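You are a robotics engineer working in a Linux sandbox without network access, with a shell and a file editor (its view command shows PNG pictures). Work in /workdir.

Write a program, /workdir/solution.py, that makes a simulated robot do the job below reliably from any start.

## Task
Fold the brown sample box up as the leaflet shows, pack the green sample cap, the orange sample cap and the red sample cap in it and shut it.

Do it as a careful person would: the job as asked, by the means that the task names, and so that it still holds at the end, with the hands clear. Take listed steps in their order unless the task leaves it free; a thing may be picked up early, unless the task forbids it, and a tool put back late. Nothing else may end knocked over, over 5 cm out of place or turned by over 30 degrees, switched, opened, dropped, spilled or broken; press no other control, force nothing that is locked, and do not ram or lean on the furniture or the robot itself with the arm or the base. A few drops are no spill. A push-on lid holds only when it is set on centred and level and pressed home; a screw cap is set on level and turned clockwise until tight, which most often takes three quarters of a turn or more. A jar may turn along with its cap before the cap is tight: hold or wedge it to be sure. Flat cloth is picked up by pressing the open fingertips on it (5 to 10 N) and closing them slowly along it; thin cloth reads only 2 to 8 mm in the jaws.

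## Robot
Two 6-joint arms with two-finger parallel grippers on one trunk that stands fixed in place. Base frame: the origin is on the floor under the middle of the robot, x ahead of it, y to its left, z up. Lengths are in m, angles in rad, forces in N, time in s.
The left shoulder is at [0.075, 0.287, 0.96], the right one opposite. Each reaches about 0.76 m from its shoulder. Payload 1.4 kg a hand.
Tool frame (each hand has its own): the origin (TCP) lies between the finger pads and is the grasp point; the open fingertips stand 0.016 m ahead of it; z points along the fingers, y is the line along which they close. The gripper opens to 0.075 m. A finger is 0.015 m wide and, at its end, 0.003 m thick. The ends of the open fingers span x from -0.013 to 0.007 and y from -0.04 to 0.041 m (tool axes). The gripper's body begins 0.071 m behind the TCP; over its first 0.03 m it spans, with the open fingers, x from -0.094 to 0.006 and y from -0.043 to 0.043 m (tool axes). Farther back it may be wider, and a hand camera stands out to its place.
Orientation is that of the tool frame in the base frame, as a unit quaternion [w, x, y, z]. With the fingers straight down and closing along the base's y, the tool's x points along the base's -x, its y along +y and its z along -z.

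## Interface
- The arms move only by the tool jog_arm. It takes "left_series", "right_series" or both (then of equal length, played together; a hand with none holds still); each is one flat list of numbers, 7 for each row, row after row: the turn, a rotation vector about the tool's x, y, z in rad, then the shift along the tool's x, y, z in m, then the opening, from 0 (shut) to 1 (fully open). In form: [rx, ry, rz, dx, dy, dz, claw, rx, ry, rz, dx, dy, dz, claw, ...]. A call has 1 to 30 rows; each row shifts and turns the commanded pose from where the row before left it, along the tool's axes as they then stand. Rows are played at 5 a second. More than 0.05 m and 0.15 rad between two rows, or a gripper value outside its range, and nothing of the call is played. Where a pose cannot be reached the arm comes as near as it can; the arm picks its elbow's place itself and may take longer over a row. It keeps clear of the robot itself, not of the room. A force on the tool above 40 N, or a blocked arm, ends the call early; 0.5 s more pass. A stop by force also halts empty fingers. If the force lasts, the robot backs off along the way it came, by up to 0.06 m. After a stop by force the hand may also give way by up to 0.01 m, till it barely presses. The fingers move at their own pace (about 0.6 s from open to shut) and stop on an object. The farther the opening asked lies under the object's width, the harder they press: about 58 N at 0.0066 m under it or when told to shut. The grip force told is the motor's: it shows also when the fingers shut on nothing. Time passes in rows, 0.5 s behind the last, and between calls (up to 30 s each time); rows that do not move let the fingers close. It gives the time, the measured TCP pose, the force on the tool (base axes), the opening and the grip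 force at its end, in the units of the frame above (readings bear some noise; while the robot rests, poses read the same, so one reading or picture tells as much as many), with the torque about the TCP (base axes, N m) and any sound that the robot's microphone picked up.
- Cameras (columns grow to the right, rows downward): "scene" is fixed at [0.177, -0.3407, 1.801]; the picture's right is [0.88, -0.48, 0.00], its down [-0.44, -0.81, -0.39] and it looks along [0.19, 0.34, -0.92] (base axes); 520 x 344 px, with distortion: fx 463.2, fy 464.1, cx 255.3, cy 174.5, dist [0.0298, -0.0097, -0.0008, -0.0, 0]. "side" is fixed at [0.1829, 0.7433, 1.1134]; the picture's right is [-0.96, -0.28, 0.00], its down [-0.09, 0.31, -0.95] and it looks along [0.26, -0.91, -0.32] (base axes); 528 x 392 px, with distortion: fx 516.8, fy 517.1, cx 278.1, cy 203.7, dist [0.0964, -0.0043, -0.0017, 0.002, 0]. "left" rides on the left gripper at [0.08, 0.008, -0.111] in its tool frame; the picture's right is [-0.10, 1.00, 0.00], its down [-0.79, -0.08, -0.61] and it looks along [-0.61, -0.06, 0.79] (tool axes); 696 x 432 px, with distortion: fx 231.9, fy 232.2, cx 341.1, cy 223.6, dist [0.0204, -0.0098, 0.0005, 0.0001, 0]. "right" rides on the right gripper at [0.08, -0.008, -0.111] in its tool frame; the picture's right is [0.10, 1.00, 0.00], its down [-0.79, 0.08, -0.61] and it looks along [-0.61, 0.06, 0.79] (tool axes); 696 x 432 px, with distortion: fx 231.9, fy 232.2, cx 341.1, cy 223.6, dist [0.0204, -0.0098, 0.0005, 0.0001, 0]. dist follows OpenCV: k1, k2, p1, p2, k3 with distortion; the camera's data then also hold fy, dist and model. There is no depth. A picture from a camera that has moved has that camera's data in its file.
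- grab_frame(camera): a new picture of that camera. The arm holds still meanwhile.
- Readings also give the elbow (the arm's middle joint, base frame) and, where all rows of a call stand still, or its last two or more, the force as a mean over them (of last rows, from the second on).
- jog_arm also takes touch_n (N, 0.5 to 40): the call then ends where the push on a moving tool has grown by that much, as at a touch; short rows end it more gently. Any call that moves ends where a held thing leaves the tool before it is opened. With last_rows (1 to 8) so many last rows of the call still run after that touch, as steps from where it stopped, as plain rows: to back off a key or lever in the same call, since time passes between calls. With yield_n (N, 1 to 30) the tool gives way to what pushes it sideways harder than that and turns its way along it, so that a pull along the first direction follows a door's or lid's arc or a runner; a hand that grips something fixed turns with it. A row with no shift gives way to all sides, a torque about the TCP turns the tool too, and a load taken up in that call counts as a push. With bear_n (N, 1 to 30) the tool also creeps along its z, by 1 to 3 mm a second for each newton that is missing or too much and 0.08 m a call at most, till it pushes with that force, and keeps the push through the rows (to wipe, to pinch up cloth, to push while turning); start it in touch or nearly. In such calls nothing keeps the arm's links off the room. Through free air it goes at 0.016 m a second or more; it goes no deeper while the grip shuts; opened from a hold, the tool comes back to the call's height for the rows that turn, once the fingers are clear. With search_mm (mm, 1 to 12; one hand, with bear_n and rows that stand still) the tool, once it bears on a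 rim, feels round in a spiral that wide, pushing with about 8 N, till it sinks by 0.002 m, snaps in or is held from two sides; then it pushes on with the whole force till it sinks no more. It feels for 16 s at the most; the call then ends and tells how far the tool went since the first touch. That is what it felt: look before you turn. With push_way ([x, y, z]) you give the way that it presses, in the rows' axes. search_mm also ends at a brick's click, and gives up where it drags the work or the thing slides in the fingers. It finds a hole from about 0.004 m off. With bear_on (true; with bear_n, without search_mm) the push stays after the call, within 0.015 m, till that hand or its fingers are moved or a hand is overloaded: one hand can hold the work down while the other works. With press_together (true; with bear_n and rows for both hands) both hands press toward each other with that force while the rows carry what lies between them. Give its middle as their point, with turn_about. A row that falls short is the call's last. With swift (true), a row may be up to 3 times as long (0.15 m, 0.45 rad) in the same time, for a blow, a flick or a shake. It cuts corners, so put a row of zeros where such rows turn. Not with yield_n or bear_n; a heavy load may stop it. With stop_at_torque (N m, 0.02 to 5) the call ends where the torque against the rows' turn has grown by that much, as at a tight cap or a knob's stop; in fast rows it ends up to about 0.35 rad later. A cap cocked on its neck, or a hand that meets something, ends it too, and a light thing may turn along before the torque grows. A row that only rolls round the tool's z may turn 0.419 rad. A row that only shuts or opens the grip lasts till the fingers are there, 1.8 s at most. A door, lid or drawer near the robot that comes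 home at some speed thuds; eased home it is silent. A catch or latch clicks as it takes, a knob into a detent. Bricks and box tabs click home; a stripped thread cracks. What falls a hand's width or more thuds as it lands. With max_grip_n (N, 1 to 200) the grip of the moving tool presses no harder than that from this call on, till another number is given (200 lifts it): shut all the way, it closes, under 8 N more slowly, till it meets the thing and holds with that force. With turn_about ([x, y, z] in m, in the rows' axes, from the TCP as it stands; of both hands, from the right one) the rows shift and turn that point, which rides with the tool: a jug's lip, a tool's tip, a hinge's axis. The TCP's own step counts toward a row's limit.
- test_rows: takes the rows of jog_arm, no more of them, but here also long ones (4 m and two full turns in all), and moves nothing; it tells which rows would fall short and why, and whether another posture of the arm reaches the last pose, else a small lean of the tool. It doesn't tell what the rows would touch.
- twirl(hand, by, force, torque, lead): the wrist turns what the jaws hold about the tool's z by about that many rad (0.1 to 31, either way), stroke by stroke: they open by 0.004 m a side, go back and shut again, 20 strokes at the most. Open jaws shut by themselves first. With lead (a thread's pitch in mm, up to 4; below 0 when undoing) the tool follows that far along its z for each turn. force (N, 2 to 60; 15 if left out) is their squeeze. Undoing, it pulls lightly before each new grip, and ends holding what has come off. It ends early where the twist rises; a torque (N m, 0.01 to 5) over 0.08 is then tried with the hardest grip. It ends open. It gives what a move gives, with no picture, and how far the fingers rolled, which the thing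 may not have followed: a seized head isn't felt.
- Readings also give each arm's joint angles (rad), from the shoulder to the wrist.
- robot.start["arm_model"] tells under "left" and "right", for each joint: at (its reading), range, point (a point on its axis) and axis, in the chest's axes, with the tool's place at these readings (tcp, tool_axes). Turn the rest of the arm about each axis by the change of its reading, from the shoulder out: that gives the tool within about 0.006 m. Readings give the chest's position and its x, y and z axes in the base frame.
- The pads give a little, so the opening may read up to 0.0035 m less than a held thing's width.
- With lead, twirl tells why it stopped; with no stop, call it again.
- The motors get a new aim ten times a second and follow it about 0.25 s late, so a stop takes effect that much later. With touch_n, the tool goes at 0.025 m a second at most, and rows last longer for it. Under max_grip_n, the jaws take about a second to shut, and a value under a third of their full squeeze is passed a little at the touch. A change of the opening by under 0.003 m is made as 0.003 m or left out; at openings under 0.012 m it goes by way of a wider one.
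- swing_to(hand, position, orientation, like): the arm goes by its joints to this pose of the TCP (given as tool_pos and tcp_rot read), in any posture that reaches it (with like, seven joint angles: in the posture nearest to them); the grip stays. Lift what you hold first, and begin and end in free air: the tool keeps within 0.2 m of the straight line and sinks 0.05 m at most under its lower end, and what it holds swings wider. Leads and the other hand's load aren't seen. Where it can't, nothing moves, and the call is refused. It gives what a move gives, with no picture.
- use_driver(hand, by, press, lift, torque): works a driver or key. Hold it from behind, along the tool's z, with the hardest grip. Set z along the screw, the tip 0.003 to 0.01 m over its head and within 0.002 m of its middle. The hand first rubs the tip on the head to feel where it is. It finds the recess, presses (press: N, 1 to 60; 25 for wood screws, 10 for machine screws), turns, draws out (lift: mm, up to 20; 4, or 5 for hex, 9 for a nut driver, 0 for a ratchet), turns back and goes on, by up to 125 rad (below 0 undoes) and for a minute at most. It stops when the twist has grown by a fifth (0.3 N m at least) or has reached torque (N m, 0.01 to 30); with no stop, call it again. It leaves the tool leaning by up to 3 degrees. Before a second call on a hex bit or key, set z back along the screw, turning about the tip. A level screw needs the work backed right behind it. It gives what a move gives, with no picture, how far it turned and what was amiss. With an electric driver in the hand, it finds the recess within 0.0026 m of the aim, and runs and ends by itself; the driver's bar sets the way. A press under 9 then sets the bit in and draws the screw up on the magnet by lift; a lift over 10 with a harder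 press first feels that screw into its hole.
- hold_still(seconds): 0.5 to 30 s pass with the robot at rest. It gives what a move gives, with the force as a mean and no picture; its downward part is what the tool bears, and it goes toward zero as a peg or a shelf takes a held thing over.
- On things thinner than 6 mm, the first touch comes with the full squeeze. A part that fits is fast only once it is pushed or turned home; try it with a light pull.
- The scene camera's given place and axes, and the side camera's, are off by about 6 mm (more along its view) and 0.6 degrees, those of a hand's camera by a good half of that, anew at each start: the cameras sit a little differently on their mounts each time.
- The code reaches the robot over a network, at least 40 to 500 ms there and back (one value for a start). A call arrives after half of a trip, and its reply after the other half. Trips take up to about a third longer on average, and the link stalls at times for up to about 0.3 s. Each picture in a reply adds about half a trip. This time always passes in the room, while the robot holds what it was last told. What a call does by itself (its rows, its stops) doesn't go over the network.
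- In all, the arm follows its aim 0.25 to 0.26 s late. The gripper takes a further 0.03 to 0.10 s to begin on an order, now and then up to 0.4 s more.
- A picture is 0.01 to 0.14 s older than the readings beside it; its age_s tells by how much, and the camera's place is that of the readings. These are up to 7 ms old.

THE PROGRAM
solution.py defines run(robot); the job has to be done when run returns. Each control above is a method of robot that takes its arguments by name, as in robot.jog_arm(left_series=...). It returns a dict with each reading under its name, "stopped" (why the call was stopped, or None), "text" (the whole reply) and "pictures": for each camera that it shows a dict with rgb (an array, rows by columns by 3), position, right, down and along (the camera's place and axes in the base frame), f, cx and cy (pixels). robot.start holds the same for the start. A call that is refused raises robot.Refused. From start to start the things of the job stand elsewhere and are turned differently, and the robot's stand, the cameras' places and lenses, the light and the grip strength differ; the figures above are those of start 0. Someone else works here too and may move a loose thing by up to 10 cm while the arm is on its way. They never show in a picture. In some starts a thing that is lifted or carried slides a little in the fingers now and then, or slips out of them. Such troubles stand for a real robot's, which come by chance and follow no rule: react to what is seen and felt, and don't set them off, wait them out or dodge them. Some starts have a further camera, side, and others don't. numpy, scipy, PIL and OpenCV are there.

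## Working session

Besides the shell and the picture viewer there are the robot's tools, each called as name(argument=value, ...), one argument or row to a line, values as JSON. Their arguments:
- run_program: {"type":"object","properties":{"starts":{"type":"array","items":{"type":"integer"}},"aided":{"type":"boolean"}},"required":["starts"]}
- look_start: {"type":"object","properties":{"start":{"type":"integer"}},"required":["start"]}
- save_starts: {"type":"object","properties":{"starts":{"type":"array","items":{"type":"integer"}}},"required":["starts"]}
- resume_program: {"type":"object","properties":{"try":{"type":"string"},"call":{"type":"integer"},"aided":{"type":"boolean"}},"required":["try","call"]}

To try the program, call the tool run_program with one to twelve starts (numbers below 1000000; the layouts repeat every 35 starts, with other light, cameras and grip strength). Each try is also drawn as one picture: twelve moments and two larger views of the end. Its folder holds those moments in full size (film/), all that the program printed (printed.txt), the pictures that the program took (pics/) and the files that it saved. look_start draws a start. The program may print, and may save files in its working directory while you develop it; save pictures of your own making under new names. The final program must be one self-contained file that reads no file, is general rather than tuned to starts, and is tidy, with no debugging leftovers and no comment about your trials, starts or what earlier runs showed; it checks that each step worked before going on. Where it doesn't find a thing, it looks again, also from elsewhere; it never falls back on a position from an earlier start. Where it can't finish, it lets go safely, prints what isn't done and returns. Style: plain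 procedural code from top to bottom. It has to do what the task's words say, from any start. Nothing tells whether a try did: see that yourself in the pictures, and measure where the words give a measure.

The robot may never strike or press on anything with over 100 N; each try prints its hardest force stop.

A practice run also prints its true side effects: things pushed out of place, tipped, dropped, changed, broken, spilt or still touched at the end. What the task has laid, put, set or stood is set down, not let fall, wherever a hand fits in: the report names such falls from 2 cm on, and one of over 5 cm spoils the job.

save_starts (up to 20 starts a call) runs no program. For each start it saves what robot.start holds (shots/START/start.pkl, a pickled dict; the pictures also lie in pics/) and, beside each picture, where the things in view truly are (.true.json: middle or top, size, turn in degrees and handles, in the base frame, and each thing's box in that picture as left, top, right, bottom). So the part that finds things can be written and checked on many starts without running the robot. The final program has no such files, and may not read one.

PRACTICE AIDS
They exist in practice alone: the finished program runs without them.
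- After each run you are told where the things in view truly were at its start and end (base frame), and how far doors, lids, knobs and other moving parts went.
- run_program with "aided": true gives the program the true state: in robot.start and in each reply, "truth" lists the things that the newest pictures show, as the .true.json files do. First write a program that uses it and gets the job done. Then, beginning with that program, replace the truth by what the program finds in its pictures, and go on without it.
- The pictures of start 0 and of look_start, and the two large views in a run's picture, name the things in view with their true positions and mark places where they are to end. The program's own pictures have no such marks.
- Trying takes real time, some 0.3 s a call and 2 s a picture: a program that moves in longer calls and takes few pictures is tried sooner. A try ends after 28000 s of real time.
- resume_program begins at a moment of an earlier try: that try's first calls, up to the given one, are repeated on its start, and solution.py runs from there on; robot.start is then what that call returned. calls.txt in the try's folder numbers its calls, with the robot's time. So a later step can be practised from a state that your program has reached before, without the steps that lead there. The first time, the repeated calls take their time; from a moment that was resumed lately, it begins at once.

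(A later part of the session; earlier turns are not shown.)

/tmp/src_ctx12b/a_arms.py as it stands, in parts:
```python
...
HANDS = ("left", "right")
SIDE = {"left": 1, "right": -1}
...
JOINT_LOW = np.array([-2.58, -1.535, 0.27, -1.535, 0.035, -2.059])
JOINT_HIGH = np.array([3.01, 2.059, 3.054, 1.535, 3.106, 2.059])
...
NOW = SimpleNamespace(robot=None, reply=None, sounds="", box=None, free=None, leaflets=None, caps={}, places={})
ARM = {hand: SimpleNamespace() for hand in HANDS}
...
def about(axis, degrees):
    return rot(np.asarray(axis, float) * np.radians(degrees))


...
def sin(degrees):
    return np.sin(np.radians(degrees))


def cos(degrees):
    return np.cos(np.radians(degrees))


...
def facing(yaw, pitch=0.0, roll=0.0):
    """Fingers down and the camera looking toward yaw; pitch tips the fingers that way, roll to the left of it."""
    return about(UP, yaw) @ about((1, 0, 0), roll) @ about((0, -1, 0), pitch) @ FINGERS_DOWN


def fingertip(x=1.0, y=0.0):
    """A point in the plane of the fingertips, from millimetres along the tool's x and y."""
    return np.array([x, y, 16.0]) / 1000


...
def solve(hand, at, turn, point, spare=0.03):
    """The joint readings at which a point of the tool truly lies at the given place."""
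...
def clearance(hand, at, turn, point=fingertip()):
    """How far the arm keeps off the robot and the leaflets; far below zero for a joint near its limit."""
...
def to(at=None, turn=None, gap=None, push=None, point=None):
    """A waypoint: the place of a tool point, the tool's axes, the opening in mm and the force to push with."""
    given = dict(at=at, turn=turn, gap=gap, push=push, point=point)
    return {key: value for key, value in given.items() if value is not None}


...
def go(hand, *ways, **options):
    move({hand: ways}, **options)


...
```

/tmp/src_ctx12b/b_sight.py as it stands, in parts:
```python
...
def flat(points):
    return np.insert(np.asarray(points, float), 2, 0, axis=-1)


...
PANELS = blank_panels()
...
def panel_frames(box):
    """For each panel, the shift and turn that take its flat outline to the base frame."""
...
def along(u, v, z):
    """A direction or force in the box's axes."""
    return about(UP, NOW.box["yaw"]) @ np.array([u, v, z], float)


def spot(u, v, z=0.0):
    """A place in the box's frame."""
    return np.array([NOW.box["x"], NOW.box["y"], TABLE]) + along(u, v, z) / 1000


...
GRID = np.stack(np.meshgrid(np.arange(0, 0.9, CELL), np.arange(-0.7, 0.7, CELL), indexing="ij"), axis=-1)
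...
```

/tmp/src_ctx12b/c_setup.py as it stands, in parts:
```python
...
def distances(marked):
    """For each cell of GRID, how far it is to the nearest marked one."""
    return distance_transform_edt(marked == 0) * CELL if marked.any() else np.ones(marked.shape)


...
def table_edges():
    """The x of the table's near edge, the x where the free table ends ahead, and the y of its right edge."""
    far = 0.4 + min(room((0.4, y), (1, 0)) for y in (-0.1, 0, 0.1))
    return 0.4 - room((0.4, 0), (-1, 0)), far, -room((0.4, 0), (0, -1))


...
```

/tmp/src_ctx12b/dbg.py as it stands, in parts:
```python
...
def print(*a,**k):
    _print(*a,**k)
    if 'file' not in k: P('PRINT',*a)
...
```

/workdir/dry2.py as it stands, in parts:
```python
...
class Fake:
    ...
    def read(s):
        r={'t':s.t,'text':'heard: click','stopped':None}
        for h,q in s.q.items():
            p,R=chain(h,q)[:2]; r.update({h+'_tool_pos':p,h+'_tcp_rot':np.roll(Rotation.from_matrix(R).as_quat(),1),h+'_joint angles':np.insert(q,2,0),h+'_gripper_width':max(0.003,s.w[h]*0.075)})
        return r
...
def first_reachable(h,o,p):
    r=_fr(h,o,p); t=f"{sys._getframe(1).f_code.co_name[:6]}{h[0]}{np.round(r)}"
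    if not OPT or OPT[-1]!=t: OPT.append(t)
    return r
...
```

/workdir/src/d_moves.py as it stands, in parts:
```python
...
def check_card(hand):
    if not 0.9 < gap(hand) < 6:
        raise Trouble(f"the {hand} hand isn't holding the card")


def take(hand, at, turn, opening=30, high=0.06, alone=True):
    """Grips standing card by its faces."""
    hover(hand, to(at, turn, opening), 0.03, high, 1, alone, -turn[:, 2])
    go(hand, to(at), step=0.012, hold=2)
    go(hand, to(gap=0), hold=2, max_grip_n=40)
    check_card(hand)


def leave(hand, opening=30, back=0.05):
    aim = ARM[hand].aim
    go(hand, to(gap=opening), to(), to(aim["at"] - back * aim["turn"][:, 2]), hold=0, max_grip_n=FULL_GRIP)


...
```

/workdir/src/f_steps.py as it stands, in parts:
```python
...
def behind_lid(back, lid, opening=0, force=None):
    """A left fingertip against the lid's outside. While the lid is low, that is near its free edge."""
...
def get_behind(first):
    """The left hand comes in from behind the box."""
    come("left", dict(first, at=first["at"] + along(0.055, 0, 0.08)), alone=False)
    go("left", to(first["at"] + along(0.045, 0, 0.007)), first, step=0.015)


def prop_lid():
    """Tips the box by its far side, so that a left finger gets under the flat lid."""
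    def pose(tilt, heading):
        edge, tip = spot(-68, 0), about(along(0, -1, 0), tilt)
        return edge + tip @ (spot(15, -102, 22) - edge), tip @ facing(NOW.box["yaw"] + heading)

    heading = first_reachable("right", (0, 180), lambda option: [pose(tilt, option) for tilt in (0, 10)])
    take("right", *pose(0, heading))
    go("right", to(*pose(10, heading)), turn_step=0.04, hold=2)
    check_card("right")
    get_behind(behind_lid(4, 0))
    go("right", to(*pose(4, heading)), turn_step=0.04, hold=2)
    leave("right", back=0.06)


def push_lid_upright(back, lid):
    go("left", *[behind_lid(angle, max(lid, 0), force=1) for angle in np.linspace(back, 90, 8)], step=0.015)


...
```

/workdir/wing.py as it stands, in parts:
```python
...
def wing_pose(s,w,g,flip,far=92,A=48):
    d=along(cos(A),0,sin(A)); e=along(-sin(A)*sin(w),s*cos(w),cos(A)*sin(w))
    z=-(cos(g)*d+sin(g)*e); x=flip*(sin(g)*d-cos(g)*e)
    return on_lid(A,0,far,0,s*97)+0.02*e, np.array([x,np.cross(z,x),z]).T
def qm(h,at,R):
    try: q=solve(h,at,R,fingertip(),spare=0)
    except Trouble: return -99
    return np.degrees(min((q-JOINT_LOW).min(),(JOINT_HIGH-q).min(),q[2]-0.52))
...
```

```bash
cd /workdir && python3 - <<'E'
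import re
p='src/f_steps.py'; s=open(p).read()
old=s[s.index('def prop_lid():'):s.index('def push_lid_upright')]
new='''def prop_lid():
    """Tips the box by one of its sides, so that a left finger gets under the flat lid."""
    def pose(tilt, side):
        edge, tip = spot(-68, 0), about(along(0, -1, 0), tilt)
        return edge + tip @ (spot(15, side * 102, 22) - edge), tip @ facing(NOW.box["yaw"])

    side = first_reachable("right", (-1, 1), lambda option: [pose(tilt, option) for tilt in (0, 10)])
    take("right", *pose(0, side))
    go("right", to(*pose(10, side)), turn_step=0.04, hold=2)
    check_card("right")
    get_behind(behind_lid(4, 0))
    go("right", to(*pose(4, side)), turn_step=0.04, hold=2)
    leave("right", back=0.06)


'''
s=s.replace(old,new); open(p,'w').write(s)
E
cat ld.py; time python3 dry2.py -v 2 8 14 19
```

```text
import glob,sys,pickle,os
src=''.join(open(f).read() for f in sorted(glob.glob('/workdir/src/[a-z]_*.py')))
exec(src); np.set_printoptions(precision=4, suppress=True, linewidth=250)
def mkview(d): return classify(SimpleNamespace(**d))
def overlay(v,box,pose=None,k=2):
    im=cv2.resize(v.rgb[:,:,::-1],None,fx=k,fy=k,interpolation=cv2.INTER_CUBIC).copy(); pose=pose or v.pose
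    m=match_edges(v,box,pose,3)
    for s in solids(box):
        px=project(v,s,pose); n=len(px)//2
        cv2.polylines(im,[np.int32((px[:n]+.5)*k*8-4)],True,(255,0,0),1,cv2.LINE_AA,shift=3)
    for p in m.pixels: cv2.circle(im,tuple(np.int32((p+.5)*k*8-4)),8,(0,0,255),-1,shift=3)
    return im
2 0.20 0.60 -0.50 fold the flap: the box lies out of the left hand's reach
Stopped: couldn't fold the flap. Not done: the wings and the flap, packing the caps, shutting the lid.
t842 
   pr0 fr14 pl6 fl34 er[0 0] er[12  0] el[0 0] el[9 3] pr0 prop_lr-1 f_ol17 f_or27
      leafL -18 come<hover<take<fold_ear l[47 16 82]
      box -13 take<carry_stroke<bring<fold_wings l[33 10 76]
      leafL -3 come<carry_cap<carry_cap<move_cap l[30 41 83] r[ 27 -34  91]
      plate -2 get_behind<prop_lid<raise_lid<fold_back l[31 19 75]
      table 2 fork<fold<stand_up<fold_sides l[41  6 74]
      box 3 hover<take<carry_stroke<bring l[33  9 79]
      plate 4 come<hover<press<raise_lid r[38 -4 82]
      leafL 9 come<hover<fork<fold l[42  9 80] r[ 27 -34  91]
      leafL 9 hover<fork<fold<stand_up l[42  9 75]
      plate 11 take<fold_ear<fold_ears r[ 28 -14  76]
      leafL 12 hover<take<fold_on_lid<fold_wings l[36 16 86]
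      leafL 12 fork<fold<stand_up<fold_sides l[41  6 74]
      table 13 fork<raise_front<fold_front r[ 40 -18  74]
      box 14 press<raise_lid<fold_back r[38 -4 74]
      leafL 16 carry_cap<carry_cap<move_cap<clear_way l[30 41 78]
      leafL 19 come<hover<take<fold_on_lid l[34 19 90]
      leafB 20 drag_stroke<fold_sides l[51  6 74] r[ 28 -18  74]
      table 21 hover<fork<fold<stand_up l[42  9 75]
      table 23 prop_lid<raise_lid<fold_back r[44 -2 77]
      table 23 come<hover<press<raise_lid r[38 -4 82]
      arms 24 fold_ear<fold_ears l[41 13 77]
      box 25 roll_front<fold_front r[39 -8 79]
      plate 26 take<carry_stroke<bring<fold_wings r[24 -6 76]
      leafB 26 come<hover<take<fold_ear r[ 47 -19  82]
      leafB 26 take<fold_ear<fold_ears r[ 47 -19  76]
      box 27 come<hover<take<carry_stroke l[32  9 82] r[ 27 -34  91]
      box 27 press<fold_ear<fold_ears r[41 -2 74]
      box 27 come<hover<take<fold_ear l[29 11 82]
      box 29 fold<stand_up<fold_sides l[41  4 76]
      leafL 29 come<hover<take<carry_stroke l[27 30 91] r[29 -6 82]
      caps 29 fork<raise_front<fold_front r[ 40 -18  74]
8 0.15 0.62 -0.35 fold the flap: the box lies out of the left hand's reach
Stopped: couldn't fold the flap. Not done: the wings and the flap, packing the caps, shutting the lid.
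t839 g[24 33]>[23 45]
   pr2 fr14 pl2 fl14 er[0 0] er[9 0] el[0 0] el[9 0] pr0 prop_lr1 f_ol27 f_or27
      leafB -37 carry_cap<carry_cap<move_cap<clear_way r[ 60 -26  83]
      leafB -23 drag_stroke<fold_sides l[44 22 78] r[ 43 -12  78]
      box -20 carry_stroke<bring<fold_wings l[34 10 76]
      plate -5 get_behind<prop_lid<raise_lid<fold_back l[31 23 75]
      box 3 hover<take<carry_stroke<bring l[47  6 79]
      plate 5 come<hover<press<raise_lid r[37  1 82]
      leafL 7 come<get_behind<prop_lid<raise_lid l[30 29 83]
      leafL 8 come<hover<take<fold_on_lid l[36 23 89]
      table 13 fork<raise_front<fold_front r[ 35 -14  74]
      table 13 fork<fold<stand_up<fold_sides r[42 -9 74]
      box 14 press<raise_lid<fold_back r[37  1 74]
      leafL 18 hover<take<fold_on_lid<fold_wings l[37 19 86]
      leafB 19 come<carry_cap<carry_cap<move_cap l[27 30 91] r[ 52 -11  83]
      plate 19 take<fold_ear<fold_ears r[ 29 -11  76]
      plate 21 take<carry_stroke<bring<fold_wings r[24 -2 76]
      table 23 prop_lid<raise_lid<fold_back r[24  0 77]
      table 23 come<hover<press<raise_lid r[37  1 82]
      leafL 24 draw_back<raise_lid<fold_back l[30 25 86]
      arms 24 fold_ear<fold_ears l[42 13 77]
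      box 25 roll_front<fold_front r[34 -3 79]
      box 27 come<hover<take<carry_stroke l[33  9 82] r[ 27 -34  91]
      box 27 press<fold_ear<fold_ears r[42 -2 74]
      box 27 come<hover<take<fold_ear l[29 11 82]
      plate 28 hover<take<carry_stroke<bring r[24 -2 79]
14 0.15 0.61 -0.45 fold the right wing: the box lies out of the left hand's reach
Stopped: couldn't fold the right wing. Not done: the wings and the flap, packing the caps, shutting the lid.
t740 g[44 12]>[24 40]
   pr2 fr14 pl2 fl14 er[0 0] er[9 0] el[0 0] el[9 0] pr0 prop_lr-1
      plate -7 get_behind<prop_lid<raise_lid<fold_back l[31 19 75]
      leafL -1 come<get_behind<prop_lid<raise_lid l[30 24 83]
      plate -1 come<hover<press<raise_lid r[37 -4 82]
      leafL 5 come<hover<take<fold_ear l[48 16 82]
      leafL 7 rise<survey<fold_back l[30 20 91]
      leafL 8 survey<bring<fold_wings l[34 15 94] r[ 34 -15  94]
      leafL 8 come<carry_cap<carry_cap<move_cap l[27 30 91] r[ 27 -29  83]
      leafL 8 come<hover<fork<fold l[27 30 91] r[ 43 -12  80]
      leafL 9 drag_stroke<fold_sides l[38  4 78] r[ 38 -22  78]
      leafL 9 carry_cap<carry_cap<move_cap<clear_way r[ 27 -29  75]
      leafL 9 come<hover<pinch<start_crease l[27 30 91] r[ 34 -14  80]
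      leafL 9 hover<pinch<start_crease<stand_up r[41 -4 76]
      leafL 9 come<hover<take<carry_stroke l[27 30 91] r[24 -6 82]
      leafL 9 hover<take<carry_stroke<bring r[24 -6 79]
      leafL 9 hover<press<fold_ear<fold_ears r[42 -2 76]
      leafL 9 hover<pinch<start_crease<raise_front r[ 34 -14  76]
      leafL 9 pinch<start_crease<raise_front<fold_front r[ 34 -14  74]
      leafL 9 come<hover<take<prop_lid l[27 30 91] r[44 -2 82]
      table 13 fork<raise_front<fold_front r[ 35 -18  74]
      table 13 fork<fold<stand_up<fold_sides r[42 -9 74]
      box 14 press<raise_lid<fold_back r[37 -4 74]
      plate 19 take<fold_ear<fold_ears r[ 29 -11  76]
      plate 21 take<carry_stroke<bring<fold_wings r[24 -6 76]
      table 23 prop_lid<raise_lid<fold_back r[44 -2 77]
      table 23 come<hover<press<raise_lid r[37 -4 82]
      arms 24 fold_ear<fold_ears l[42 13 77]
      box 25 roll_front<fold_front r[34 -8 79]
      box 27 press<fold_ear<fold_ears r[42 -2 74]
      box 27 come<hover<take<fold_ear l[29 11 82]
      plate 28 hover<take<carry_stroke<bring r[24 -6 79]
19 0.20 0.59 -0.35 fold the flap: the box lies out of the left hand's reach
Stopped: couldn't fold the flap. Not done: the wings and the flap, packing the caps, shutting the lid.
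t900 g[43 30]>[48 32] o[28-11]>[27-30]
   pr0 fr14 pl0 fl14 er[0 0] er[9 6] el[0 0] el[9 6] pr0 prop_lr1 f_ol27 f_or27
      box -20 carry_stroke<bring<fold_wings l[33 10 76]
      plate -1 get_behind<prop_lid<raise_lid<fold_back l[31 23 75]
      leafB -0 drag_stroke<fold_sides l[31 13 74] r[53 -4 74]
      box 3 hover<take<carry_stroke<bring l[46  6 79]
      plate 10 come<hover<press<raise_lid r[38  1 82]
      table 13 fork<raise_front<fold_front r[ 40 -14  74]
      leafB 13 carry_cap<carry_cap<move_cap<clear_way r[ 54 -30  83]
      caps 13 hover<fork<raise_front<fold_front r[ 40 -16  75]
      table 13 fork<fold<stand_up<fold_sides r[41 -9 74]
      box 14 press<raise_lid<fold_back r[38  1 74]
      plate 16 take<fold_ear<fold_ears l[28 11 76]
      leafL 22 come<carry_cap<carry_cap<move_cap l[48 32 83] r[ 27 -34  91]
      leafL 22 carry_cap<carry_cap<move_cap<fold_back l[ 25 -14  80]
      leafB 23 come<hover<take<fold_ear r[ 46 -16  82]
      leafB 23 hover<take<fold_ear<fold_ears r[ 46 -16  79]
      table 23 prop_lid<raise_lid<fold_back r[24  0 77]
      table 23 come<hover<press<raise_lid r[38  1 82]
      arms 24 fold_ear<fold_ears r[ 41 -13  77]
      box 25 roll_front<fold_front r[39 -3 79]
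      plate 26 take<carry_stroke<bring<fold_wings r[24 -2 76]
      box 27 come<hover<take<carry_stroke l[32  9 82] r[ 27 -34  91]
      box 27 press<fold_ear<fold_ears l[41  2 74]
      box 27 come<hover<take<fold_ear r[ 28 -11  82]
      plate 29 carry_cap<carry_cap<move_cap<clear_way r[ 27 -30  75]
real	0m31.811s
user	0m31.813s
sys	0m0.144s
```

```bash
cd /workdir && cat wing.py; cat > flap.py <<'E'
exec(open('ld.py').read())
for h in HANDS: ARM[h].error=np.zeros(17)
NOW.leaflets=np.ones(GRID.shape[:2])
B=dict.fromkeys(PANELS,0.0); B.update({'left side':88,'right side':88,'front':89,'top':89,'inner':91,'back':48,'lid':3})
for e in PANELS:
    if 'ear' in e: B[e]=87
def pose(hand,name,grip,angle,slant):
    place, turn = panel_frames({**NOW.box, name: angle})[name]
    x, z = flat([sin(slant), SIDE[hand] * cos(slant)]), flat([-cos(slant), SIDE[hand] * sin(slant)])
    return place + turn @ flat(grip) / 1000, turn @ np.array([x, np.cross(z, x), z]).T
if __name__=='__main__':
  for x,y in((.345,0),(.39,0),(.43,0)):
    NOW.box=dict(B,x=x,y=y,yaw=98)
    for sl in(30,20,10,0,-10,-20,-30):
        o=[]
        for a in(0,25,50,75,100):
            p,R=pose('left','flap',(248,0),a,sl)
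            try: q=np.degrees(solve('left',p,R,fingertip(),-1)).round().astype(int)
            except Trouble: q=None
            o.append(f"{clearance('left',p,R)*1e3:5.0f} {q[2:] if q is not None else ''}")
        print(x,sl,np.round(R[:,2],2),*o)
E
python3 flap.py
```

```text
exec(open('ld.py').read())
for h,a in ARM.items(): a.error=np.zeros(17)
NOW.leaflets=np.ones(GRID.shape[:2])
def wing_pose(s,w,g,flip,far=92,A=48):
    d=along(cos(A),0,sin(A)); e=along(-sin(A)*sin(w),s*cos(w),cos(A)*sin(w))
    z=-(cos(g)*d+sin(g)*e); x=flip*(sin(g)*d-cos(g)*e)
    return on_lid(A,0,far,0,s*97)+0.02*e, np.array([x,np.cross(z,x),z]).T
def qm(h,at,R):
    try: q=solve(h,at,R,fingertip(),spare=0)
    except Trouble: return -99
    return np.degrees(min((q-JOINT_LOW).min(),(JOINT_HIGH-q).min(),q[2]-0.52))
if __name__=='__main__':
  for yaw in (98,75,55,30,0,120,150,180):
    for x in (0.35,0.42):
      for y in (-0.05,):
        NOW.box=dict(x=x,y=y,yaw=yaw); out=[]
        for s in (1,-1):
            res=[]
            for h in HANDS:
                for flip in (1,-1):
                    for g in (20,30,45,60,90):
                        P=[wing_pose(s,w,g,flip) for w in np.linspace(0,150,7)]
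                        m=min(qm(h,*p) for p in P)
                        if m>3: res.append(f"{h[0]}{flip:+d}g{g}:{m:.0f}/{min(clearance(h,*p) for p in P)*1e3:.0f}")
            out.append(' '.join(res))
        print(yaw,x,y,'| L',out[0],'| R',out[1])
0.345 30 [-0.6   0.68 -0.42]   170 [ 91  80  51 -11] -1000 [84 83 69 10] -1000 [71 94 85 29] -1000 [ 51 113  98  48] -1000 
0.345 20 [-0.45  0.77 -0.46]   143 [102  67  50  -5]   171 [94 72 71 15] -1000 [80 85 89 32] -1000 [ 60 105 103  49] -1000 [ 25 135 112  67]
0.345 10 [-0.29  0.83 -0.48]   118 [113  54  50   3]   149 [104  61  73  19]   176 [89 76 94 34] -1000 [ 69  97 109  50] -1000 [ 41 125 118  68]
0.345 0 [-0.12  0.87 -0.48]    97 [124  40  51  10]   129 [114  51  77  23]   165 [98 67 99 36] -1000 [ 78  89 115  51] -1000 [ 53 117 124  68]
0.345 -10 [ 0.05  0.88 -0.48]    81 [135  27  54  18]   115 [123  41  82  27]   140 [107  58 105  38]   123 [ 87  81 121  51] -1000 [ 64 109 131  68]
0.345 -20 [ 0.22  0.86 -0.46]    72 [146  14  58  26]   105 [132  31  88  31]   113 [116  49 111  39]    97 [ 96  73 128  51] -1000 [ 74 101 137  67]
0.345 -30 [ 0.39  0.82 -0.42]    64 [156   3  65  33]    83 [141  22  95  34]    86 [124  41 119  41]    72 [105  64 135  51] -1000 [ 84  93 144  67]
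0.39 30 [-0.6   0.68 -0.42] -1000 [ 73  88  51 -11] -1000 [65 92 69  9] -1000 [ 47 105  86  28] -1000  -1000 
0.39 20 [-0.45  0.77 -0.46]   188 [87 73 50 -5]   213 [79 79 71 13] -1000 [62 93 90 30] -1000 [ 27 120 105  47] -1000 
0.39 10 [-0.29  0.83 -0.48]   163 [101  58  50   3]   190 [91 66 73 17]   217 [74 81 94 31] -1000 [ 48 105 110  47] -1000 
0.39 0 [-0.12  0.87 -0.48]   141 [113  43  51  10]   169 [102  54  77  21]   191 [86 71 99 33] -1000 [ 62  94 116  47] -1000 
0.39 -10 [ 0.05  0.88 -0.48]   124 [125  28  54  18]   152 [113  42  81  25]   163 [ 96  60 105  34] -1000 [ 75  84 123  47] -1000 [ 44 117 134  64]
0.39 -20 [ 0.22  0.86 -0.46]   108 [137  13  58  25]   130 [123  31  86  28]   135 [107  49 111  35]   124 [ 86  73 129  46] -1000 [ 60 105 140  63]
0.39 -30 [ 0.39  0.82 -0.42]    85 [147  -1  64  32]   103 [133  20  93  31]   107 [117  38 117  35]    98 [ 97  62 135  44] -1000 [ 74  93 147  60]
0.43 30 [-0.6   0.68 -0.42] -1000 [ 52  98  51 -12] -1000 [ 39 104  70   9] -1000  -1000  -1000 
0.43 20 [-0.45  0.77 -0.46]   227 [71 80 50 -5] -1000 [61 86 71 12] -1000 [ 34 106  91  28] -1000  -1000 
0.43 10 [-0.29  0.83 -0.48]   202 [87 63 50  2]   227 [77 72 74 16] -1000 [56 89 95 30] -1000  -1000 
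0.43 0 [-0.12  0.87 -0.48]   180 [102  46  51  10]   205 [90 58 77 20]   218 [ 72  75 100  31] -1000 [ 41 103 118  45] -1000 
0.43 -10 [ 0.05  0.88 -0.48]   159 [115  30  54  18]   183 [103  45  81  23]   190 [ 85  63 105  31] -1000 [ 60  88 123  43] -1000 
0.43 -20 [ 0.22  0.86 -0.46]   135 [127  14  58  25]   156 [114  32  86  26]   162 [ 97  50 110  31]   153 [ 75  75 130  41] -1000 [ 42 111 143  59]
0.43 -30 [ 0.39  0.82 -0.42]   113 [139  -1  64  32]   130 [125  19  91  29]   134 [109  38 116  31]   128 [ 89  61 136  38] -1000 [ 62  94 150  54]
```

```bash
cd /workdir && cat > wing2.py <<'E'
exec(open('wing.py').read().split("if __name__")[0])
for yaw in range(0,360,15):
  for x,y in ((0.35,0),(0.41,0),(0.38,-0.1)):
        NOW.box=dict(x=x,y=y,yaw=yaw); out=[]
        for s in (1,-1):
            res=[]
            for h in HANDS:
                for flip in (1,-1):
                    R=[]
                    for g in (15,20,30,45,60):
                        P=[wing_pose(s,w,g,flip) for w in np.linspace(0,150,7)]
                        m=min(qm(h,*p) for p in P)
                        if m>6: R.append((m,g,min(clearance(h,*p) for p in P)*1e3))
                    if R: m,g,c=max(R); res.append(f"{h[0]}{flip:+d}g{g}:{m:.0f}/{c:.0f}")
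            out.append(' '.join(res))
        if out[0] or out[1]: print(yaw,x,y,'| L',out[0],'| R',out[1])
E
python3 wing2.py; python3 - <<'E'
exec(open('/workdir/ld.py').read())
M=pickle.load(open('/workdir/maps.pkl','rb')); from collections import defaultdict; D=defaultdict(list)
for n in range(35):
    NOW.free=M[n][2]; xe,f,ye=table_edges(); D[round(xe*20+.2)/20,round(ye*20-.2)/20].append(n)
for k in sorted(D): print(k,D[k])
E
```

```text
105 0.35 0 | L l+1g45:11/-53 | R l+1g20:16/119
105 0.41 0 | L  | R l+1g15:9/178
105 0.38 -0.1 | L l+1g30:19/-30 | R l+1g15:26/151
120 0.35 0 | L l+1g45:31/-53 | R l+1g30:24/81
120 0.41 0 | L l+1g45:28/-53 | R l+1g20:32/139
120 0.38 -0.1 | L l+1g30:40/-30 | R l+1g20:41/112
135 0.35 0 | L l+1g30:28/-41 | R l+1g30:29/59
135 0.41 0 | L l+1g30:38/-30 | R l+1g30:36/110
135 0.38 -0.1 | L l+1g20:41/-18 r-1g15:11/-8 | R l+1g20:40/85
150 0.35 0 | L l+1g30:24/-30 r-1g15:6/-10 | R l+1g45:30/45
150 0.41 0 | L l+1g30:30/-30 | R l+1g30:35/93
150 0.38 -0.1 | L l+1g15:29/-16 | R l+1g30:23/67
165 0.35 0 | L l+1g20:14/-18 | R l+1g45:7/32
165 0.41 0 | L l+1g20:24/-15 | R l+1g45:19/87
180 0.38 -0.1 | L r+1g45:7/-0 | R r+1g20:9/-6
195 0.35 0 | L r+1g45:7/32 | R r+1g20:14/-18
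195 0.41 0 | L r+1g45:19/87 | R r+1g20:24/-15
195 0.38 -0.1 | L r+1g45:33/37 | R r+1g30:16/-30
210 0.35 0 | L r+1g45:30/45 | R l-1g15:6/-10 r+1g30:24/-30
210 0.41 0 | L r+1g30:35/93 | R r+1g30:30/-30
210 0.38 -0.1 | L r+1g45:25/68 | R r+1g45:20/-53
225 0.35 0 | L r+1g30:29/59 | R r+1g30:28/-41
225 0.41 0 | L r+1g30:36/110 | R r+1g30:38/-30
225 0.38 -0.1 | L r+1g30:17/84 | R r+1g45:34/-53
240 0.35 0 | L r+1g30:24/81 | R r+1g45:31/-53
240 0.41 0 | L r+1g20:32/139 | R r+1g45:28/-53
240 0.38 -0.1 | L r+1g20:14/112 | R r+1g45:15/-53
255 0.35 0 | L r+1g20:16/119 | R r+1g45:11/-53
255 0.41 0 | L r+1g15:9/178 | R 
285 0.38 -0.1 | L  | R r-1g15:8/69
(0.15, -0.45) [14]
(0.15, -0.4) [3, 16, 21]
(0.15, -0.35) [1, 8, 30]
(0.2, -0.5) [2]
(0.2, -0.45) [27, 33]
(0.2, -0.4) [0, 6, 13, 17]
(0.2, -0.35) [5, 9, 19]
(0.2, -0.3) [12]
(0.25, -0.5) [11, 29]
(0.25, -0.45) [18, 22, 25, 26]
(0.25, -0.4) [15]
(0.25, -0.35) [4, 10]
(0.25, -0.3) [23, 28]
(0.3, -0.5) [20]
(0.3, -0.45) [24, 31, 32]
(0.3, -0.4) [34]
(0.3, -0.35) [7]
```

```bash
cd /workdir && cat > flap2.py <<'E'
exec(open('flap.py').read().split("if __name__")[0])
def qm(h,at,R):
    try: q=solve(h,at,R,fingertip(),spare=0)
    except Trouble: return -99
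    return np.degrees(min((q-JOINT_LOW).min(),(JOINT_HIGH-q).min(),q[2]-0.52))
x,y=np.moveaxis(GRID,-1,0)
NOW.leaflets=distances((x>0.375)&(y>0.335)|(x>0.425)&(y>0.285))
for yaw in(98,85,70):
  for x,y in((.345,-0.05),(.345,0),(.39,0),(.43,0),(.43,-0.05)):
    NOW.box=dict(B,x=x,y=y,yaw=yaw); o=[]
    for v in(0,45):
      for sl in(-10,-20,-30,-40,-50):
        P=[pose('left','flap',(248,v),a,sl) for a in(0,25,50,75,100)]
        o.append(f"{min(qm('left',*p) for p in P):3.0f}/{max(-99,min(clearance('left',*p) for p in P)*1e3):3.0f}")
      o.append('|')
    print(yaw,x,y,*o)
E
python3 flap2.py
```

```text
98 0.345 -0.05 -99/-99 -99/-99 -99/-99 -99/-99 -99/-99 | -99/-99 -99/-99 -99/-99 -99/-99 -99/-99 |
98 0.345 0 -99/-99 -99/-99 -99/-99   3/-99   2/-99 | -99/-99 -99/-99 -99/-99 -99/-99 -99/-99 |
98 0.39 0 -99/-99 -99/-99 -99/-99   8/ 61  10/ 45 | -99/-99 -99/-99 -99/-99   2/-99   3/-99 |
98 0.43 0 -99/-99 -99/-99 -99/-99  12/ 47  16/ 76 | -99/-99 -99/-99 -99/-99   5/-99   9/ 41 |
98 0.43 -0.05 -99/-99 -99/-99 -99/-99 -99/-99  15/ 80 | -99/-99 -99/-99 -99/-99 -99/-99   4/-99 |
85 0.345 -0.05 -99/-99 -99/-99   1/-99  18/ 45  14/ 32 | -99/-99 -99/-99 -99/-99  11/ 21   6/  7 |
85 0.345 0 -99/-99   1/-99  15/ 23  20/ 44  13/ 32 | -99/-99   1/-99  11/ 36  15/ 21   5/-99 |
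85 0.39 0 -99/-99   1/-99  21/ -6  19/ 15  18/ 42 | -99/-99   2/-99  17/ 20  20/ 45  13/ 32 |
85 0.43 0 -99/-99 -99/-99  23/-21  20/ -3  20/ 14 | -99/-99   2/-99  22/ -8  19/ 16  17/ 44 |
85 0.43 -0.05 -99/-99 -99/-99   6/  0  19/ 25  18/ 53 | -99/-99 -99/-99   5/-99  20/ 55  16/ 67 |
70 0.345 -0.05 -99/-99  12/  4  22/  7  21/ 28  22/ 51 | -99/-99  13/  9  23/ 32  20/ 40  19/ 32 |
70 0.345 0   7/-28  25/-29  23/-14  23/ -7  26/  9 |  10/-28  26/-13  22/-13  21/ 11  22/ 32 |
70 0.39 0   7/-28  25/-29  24/-34  26/-28  31/ -8 |  12/-28  25/-29  23/-20  24/-23  28/ -2 |
70 0.43 0   5/-99  25/-29  25/-34  28/-43  35/-38 |  12/-28  25/-29  24/-34  27/-26  32/-23 |
70 0.43 -0.05 -99/-99  17/  4  23/ -3  25/ -6  30/ -5 | -99/-99  21/-11  23/-18  23/-15  27/  9 |
```

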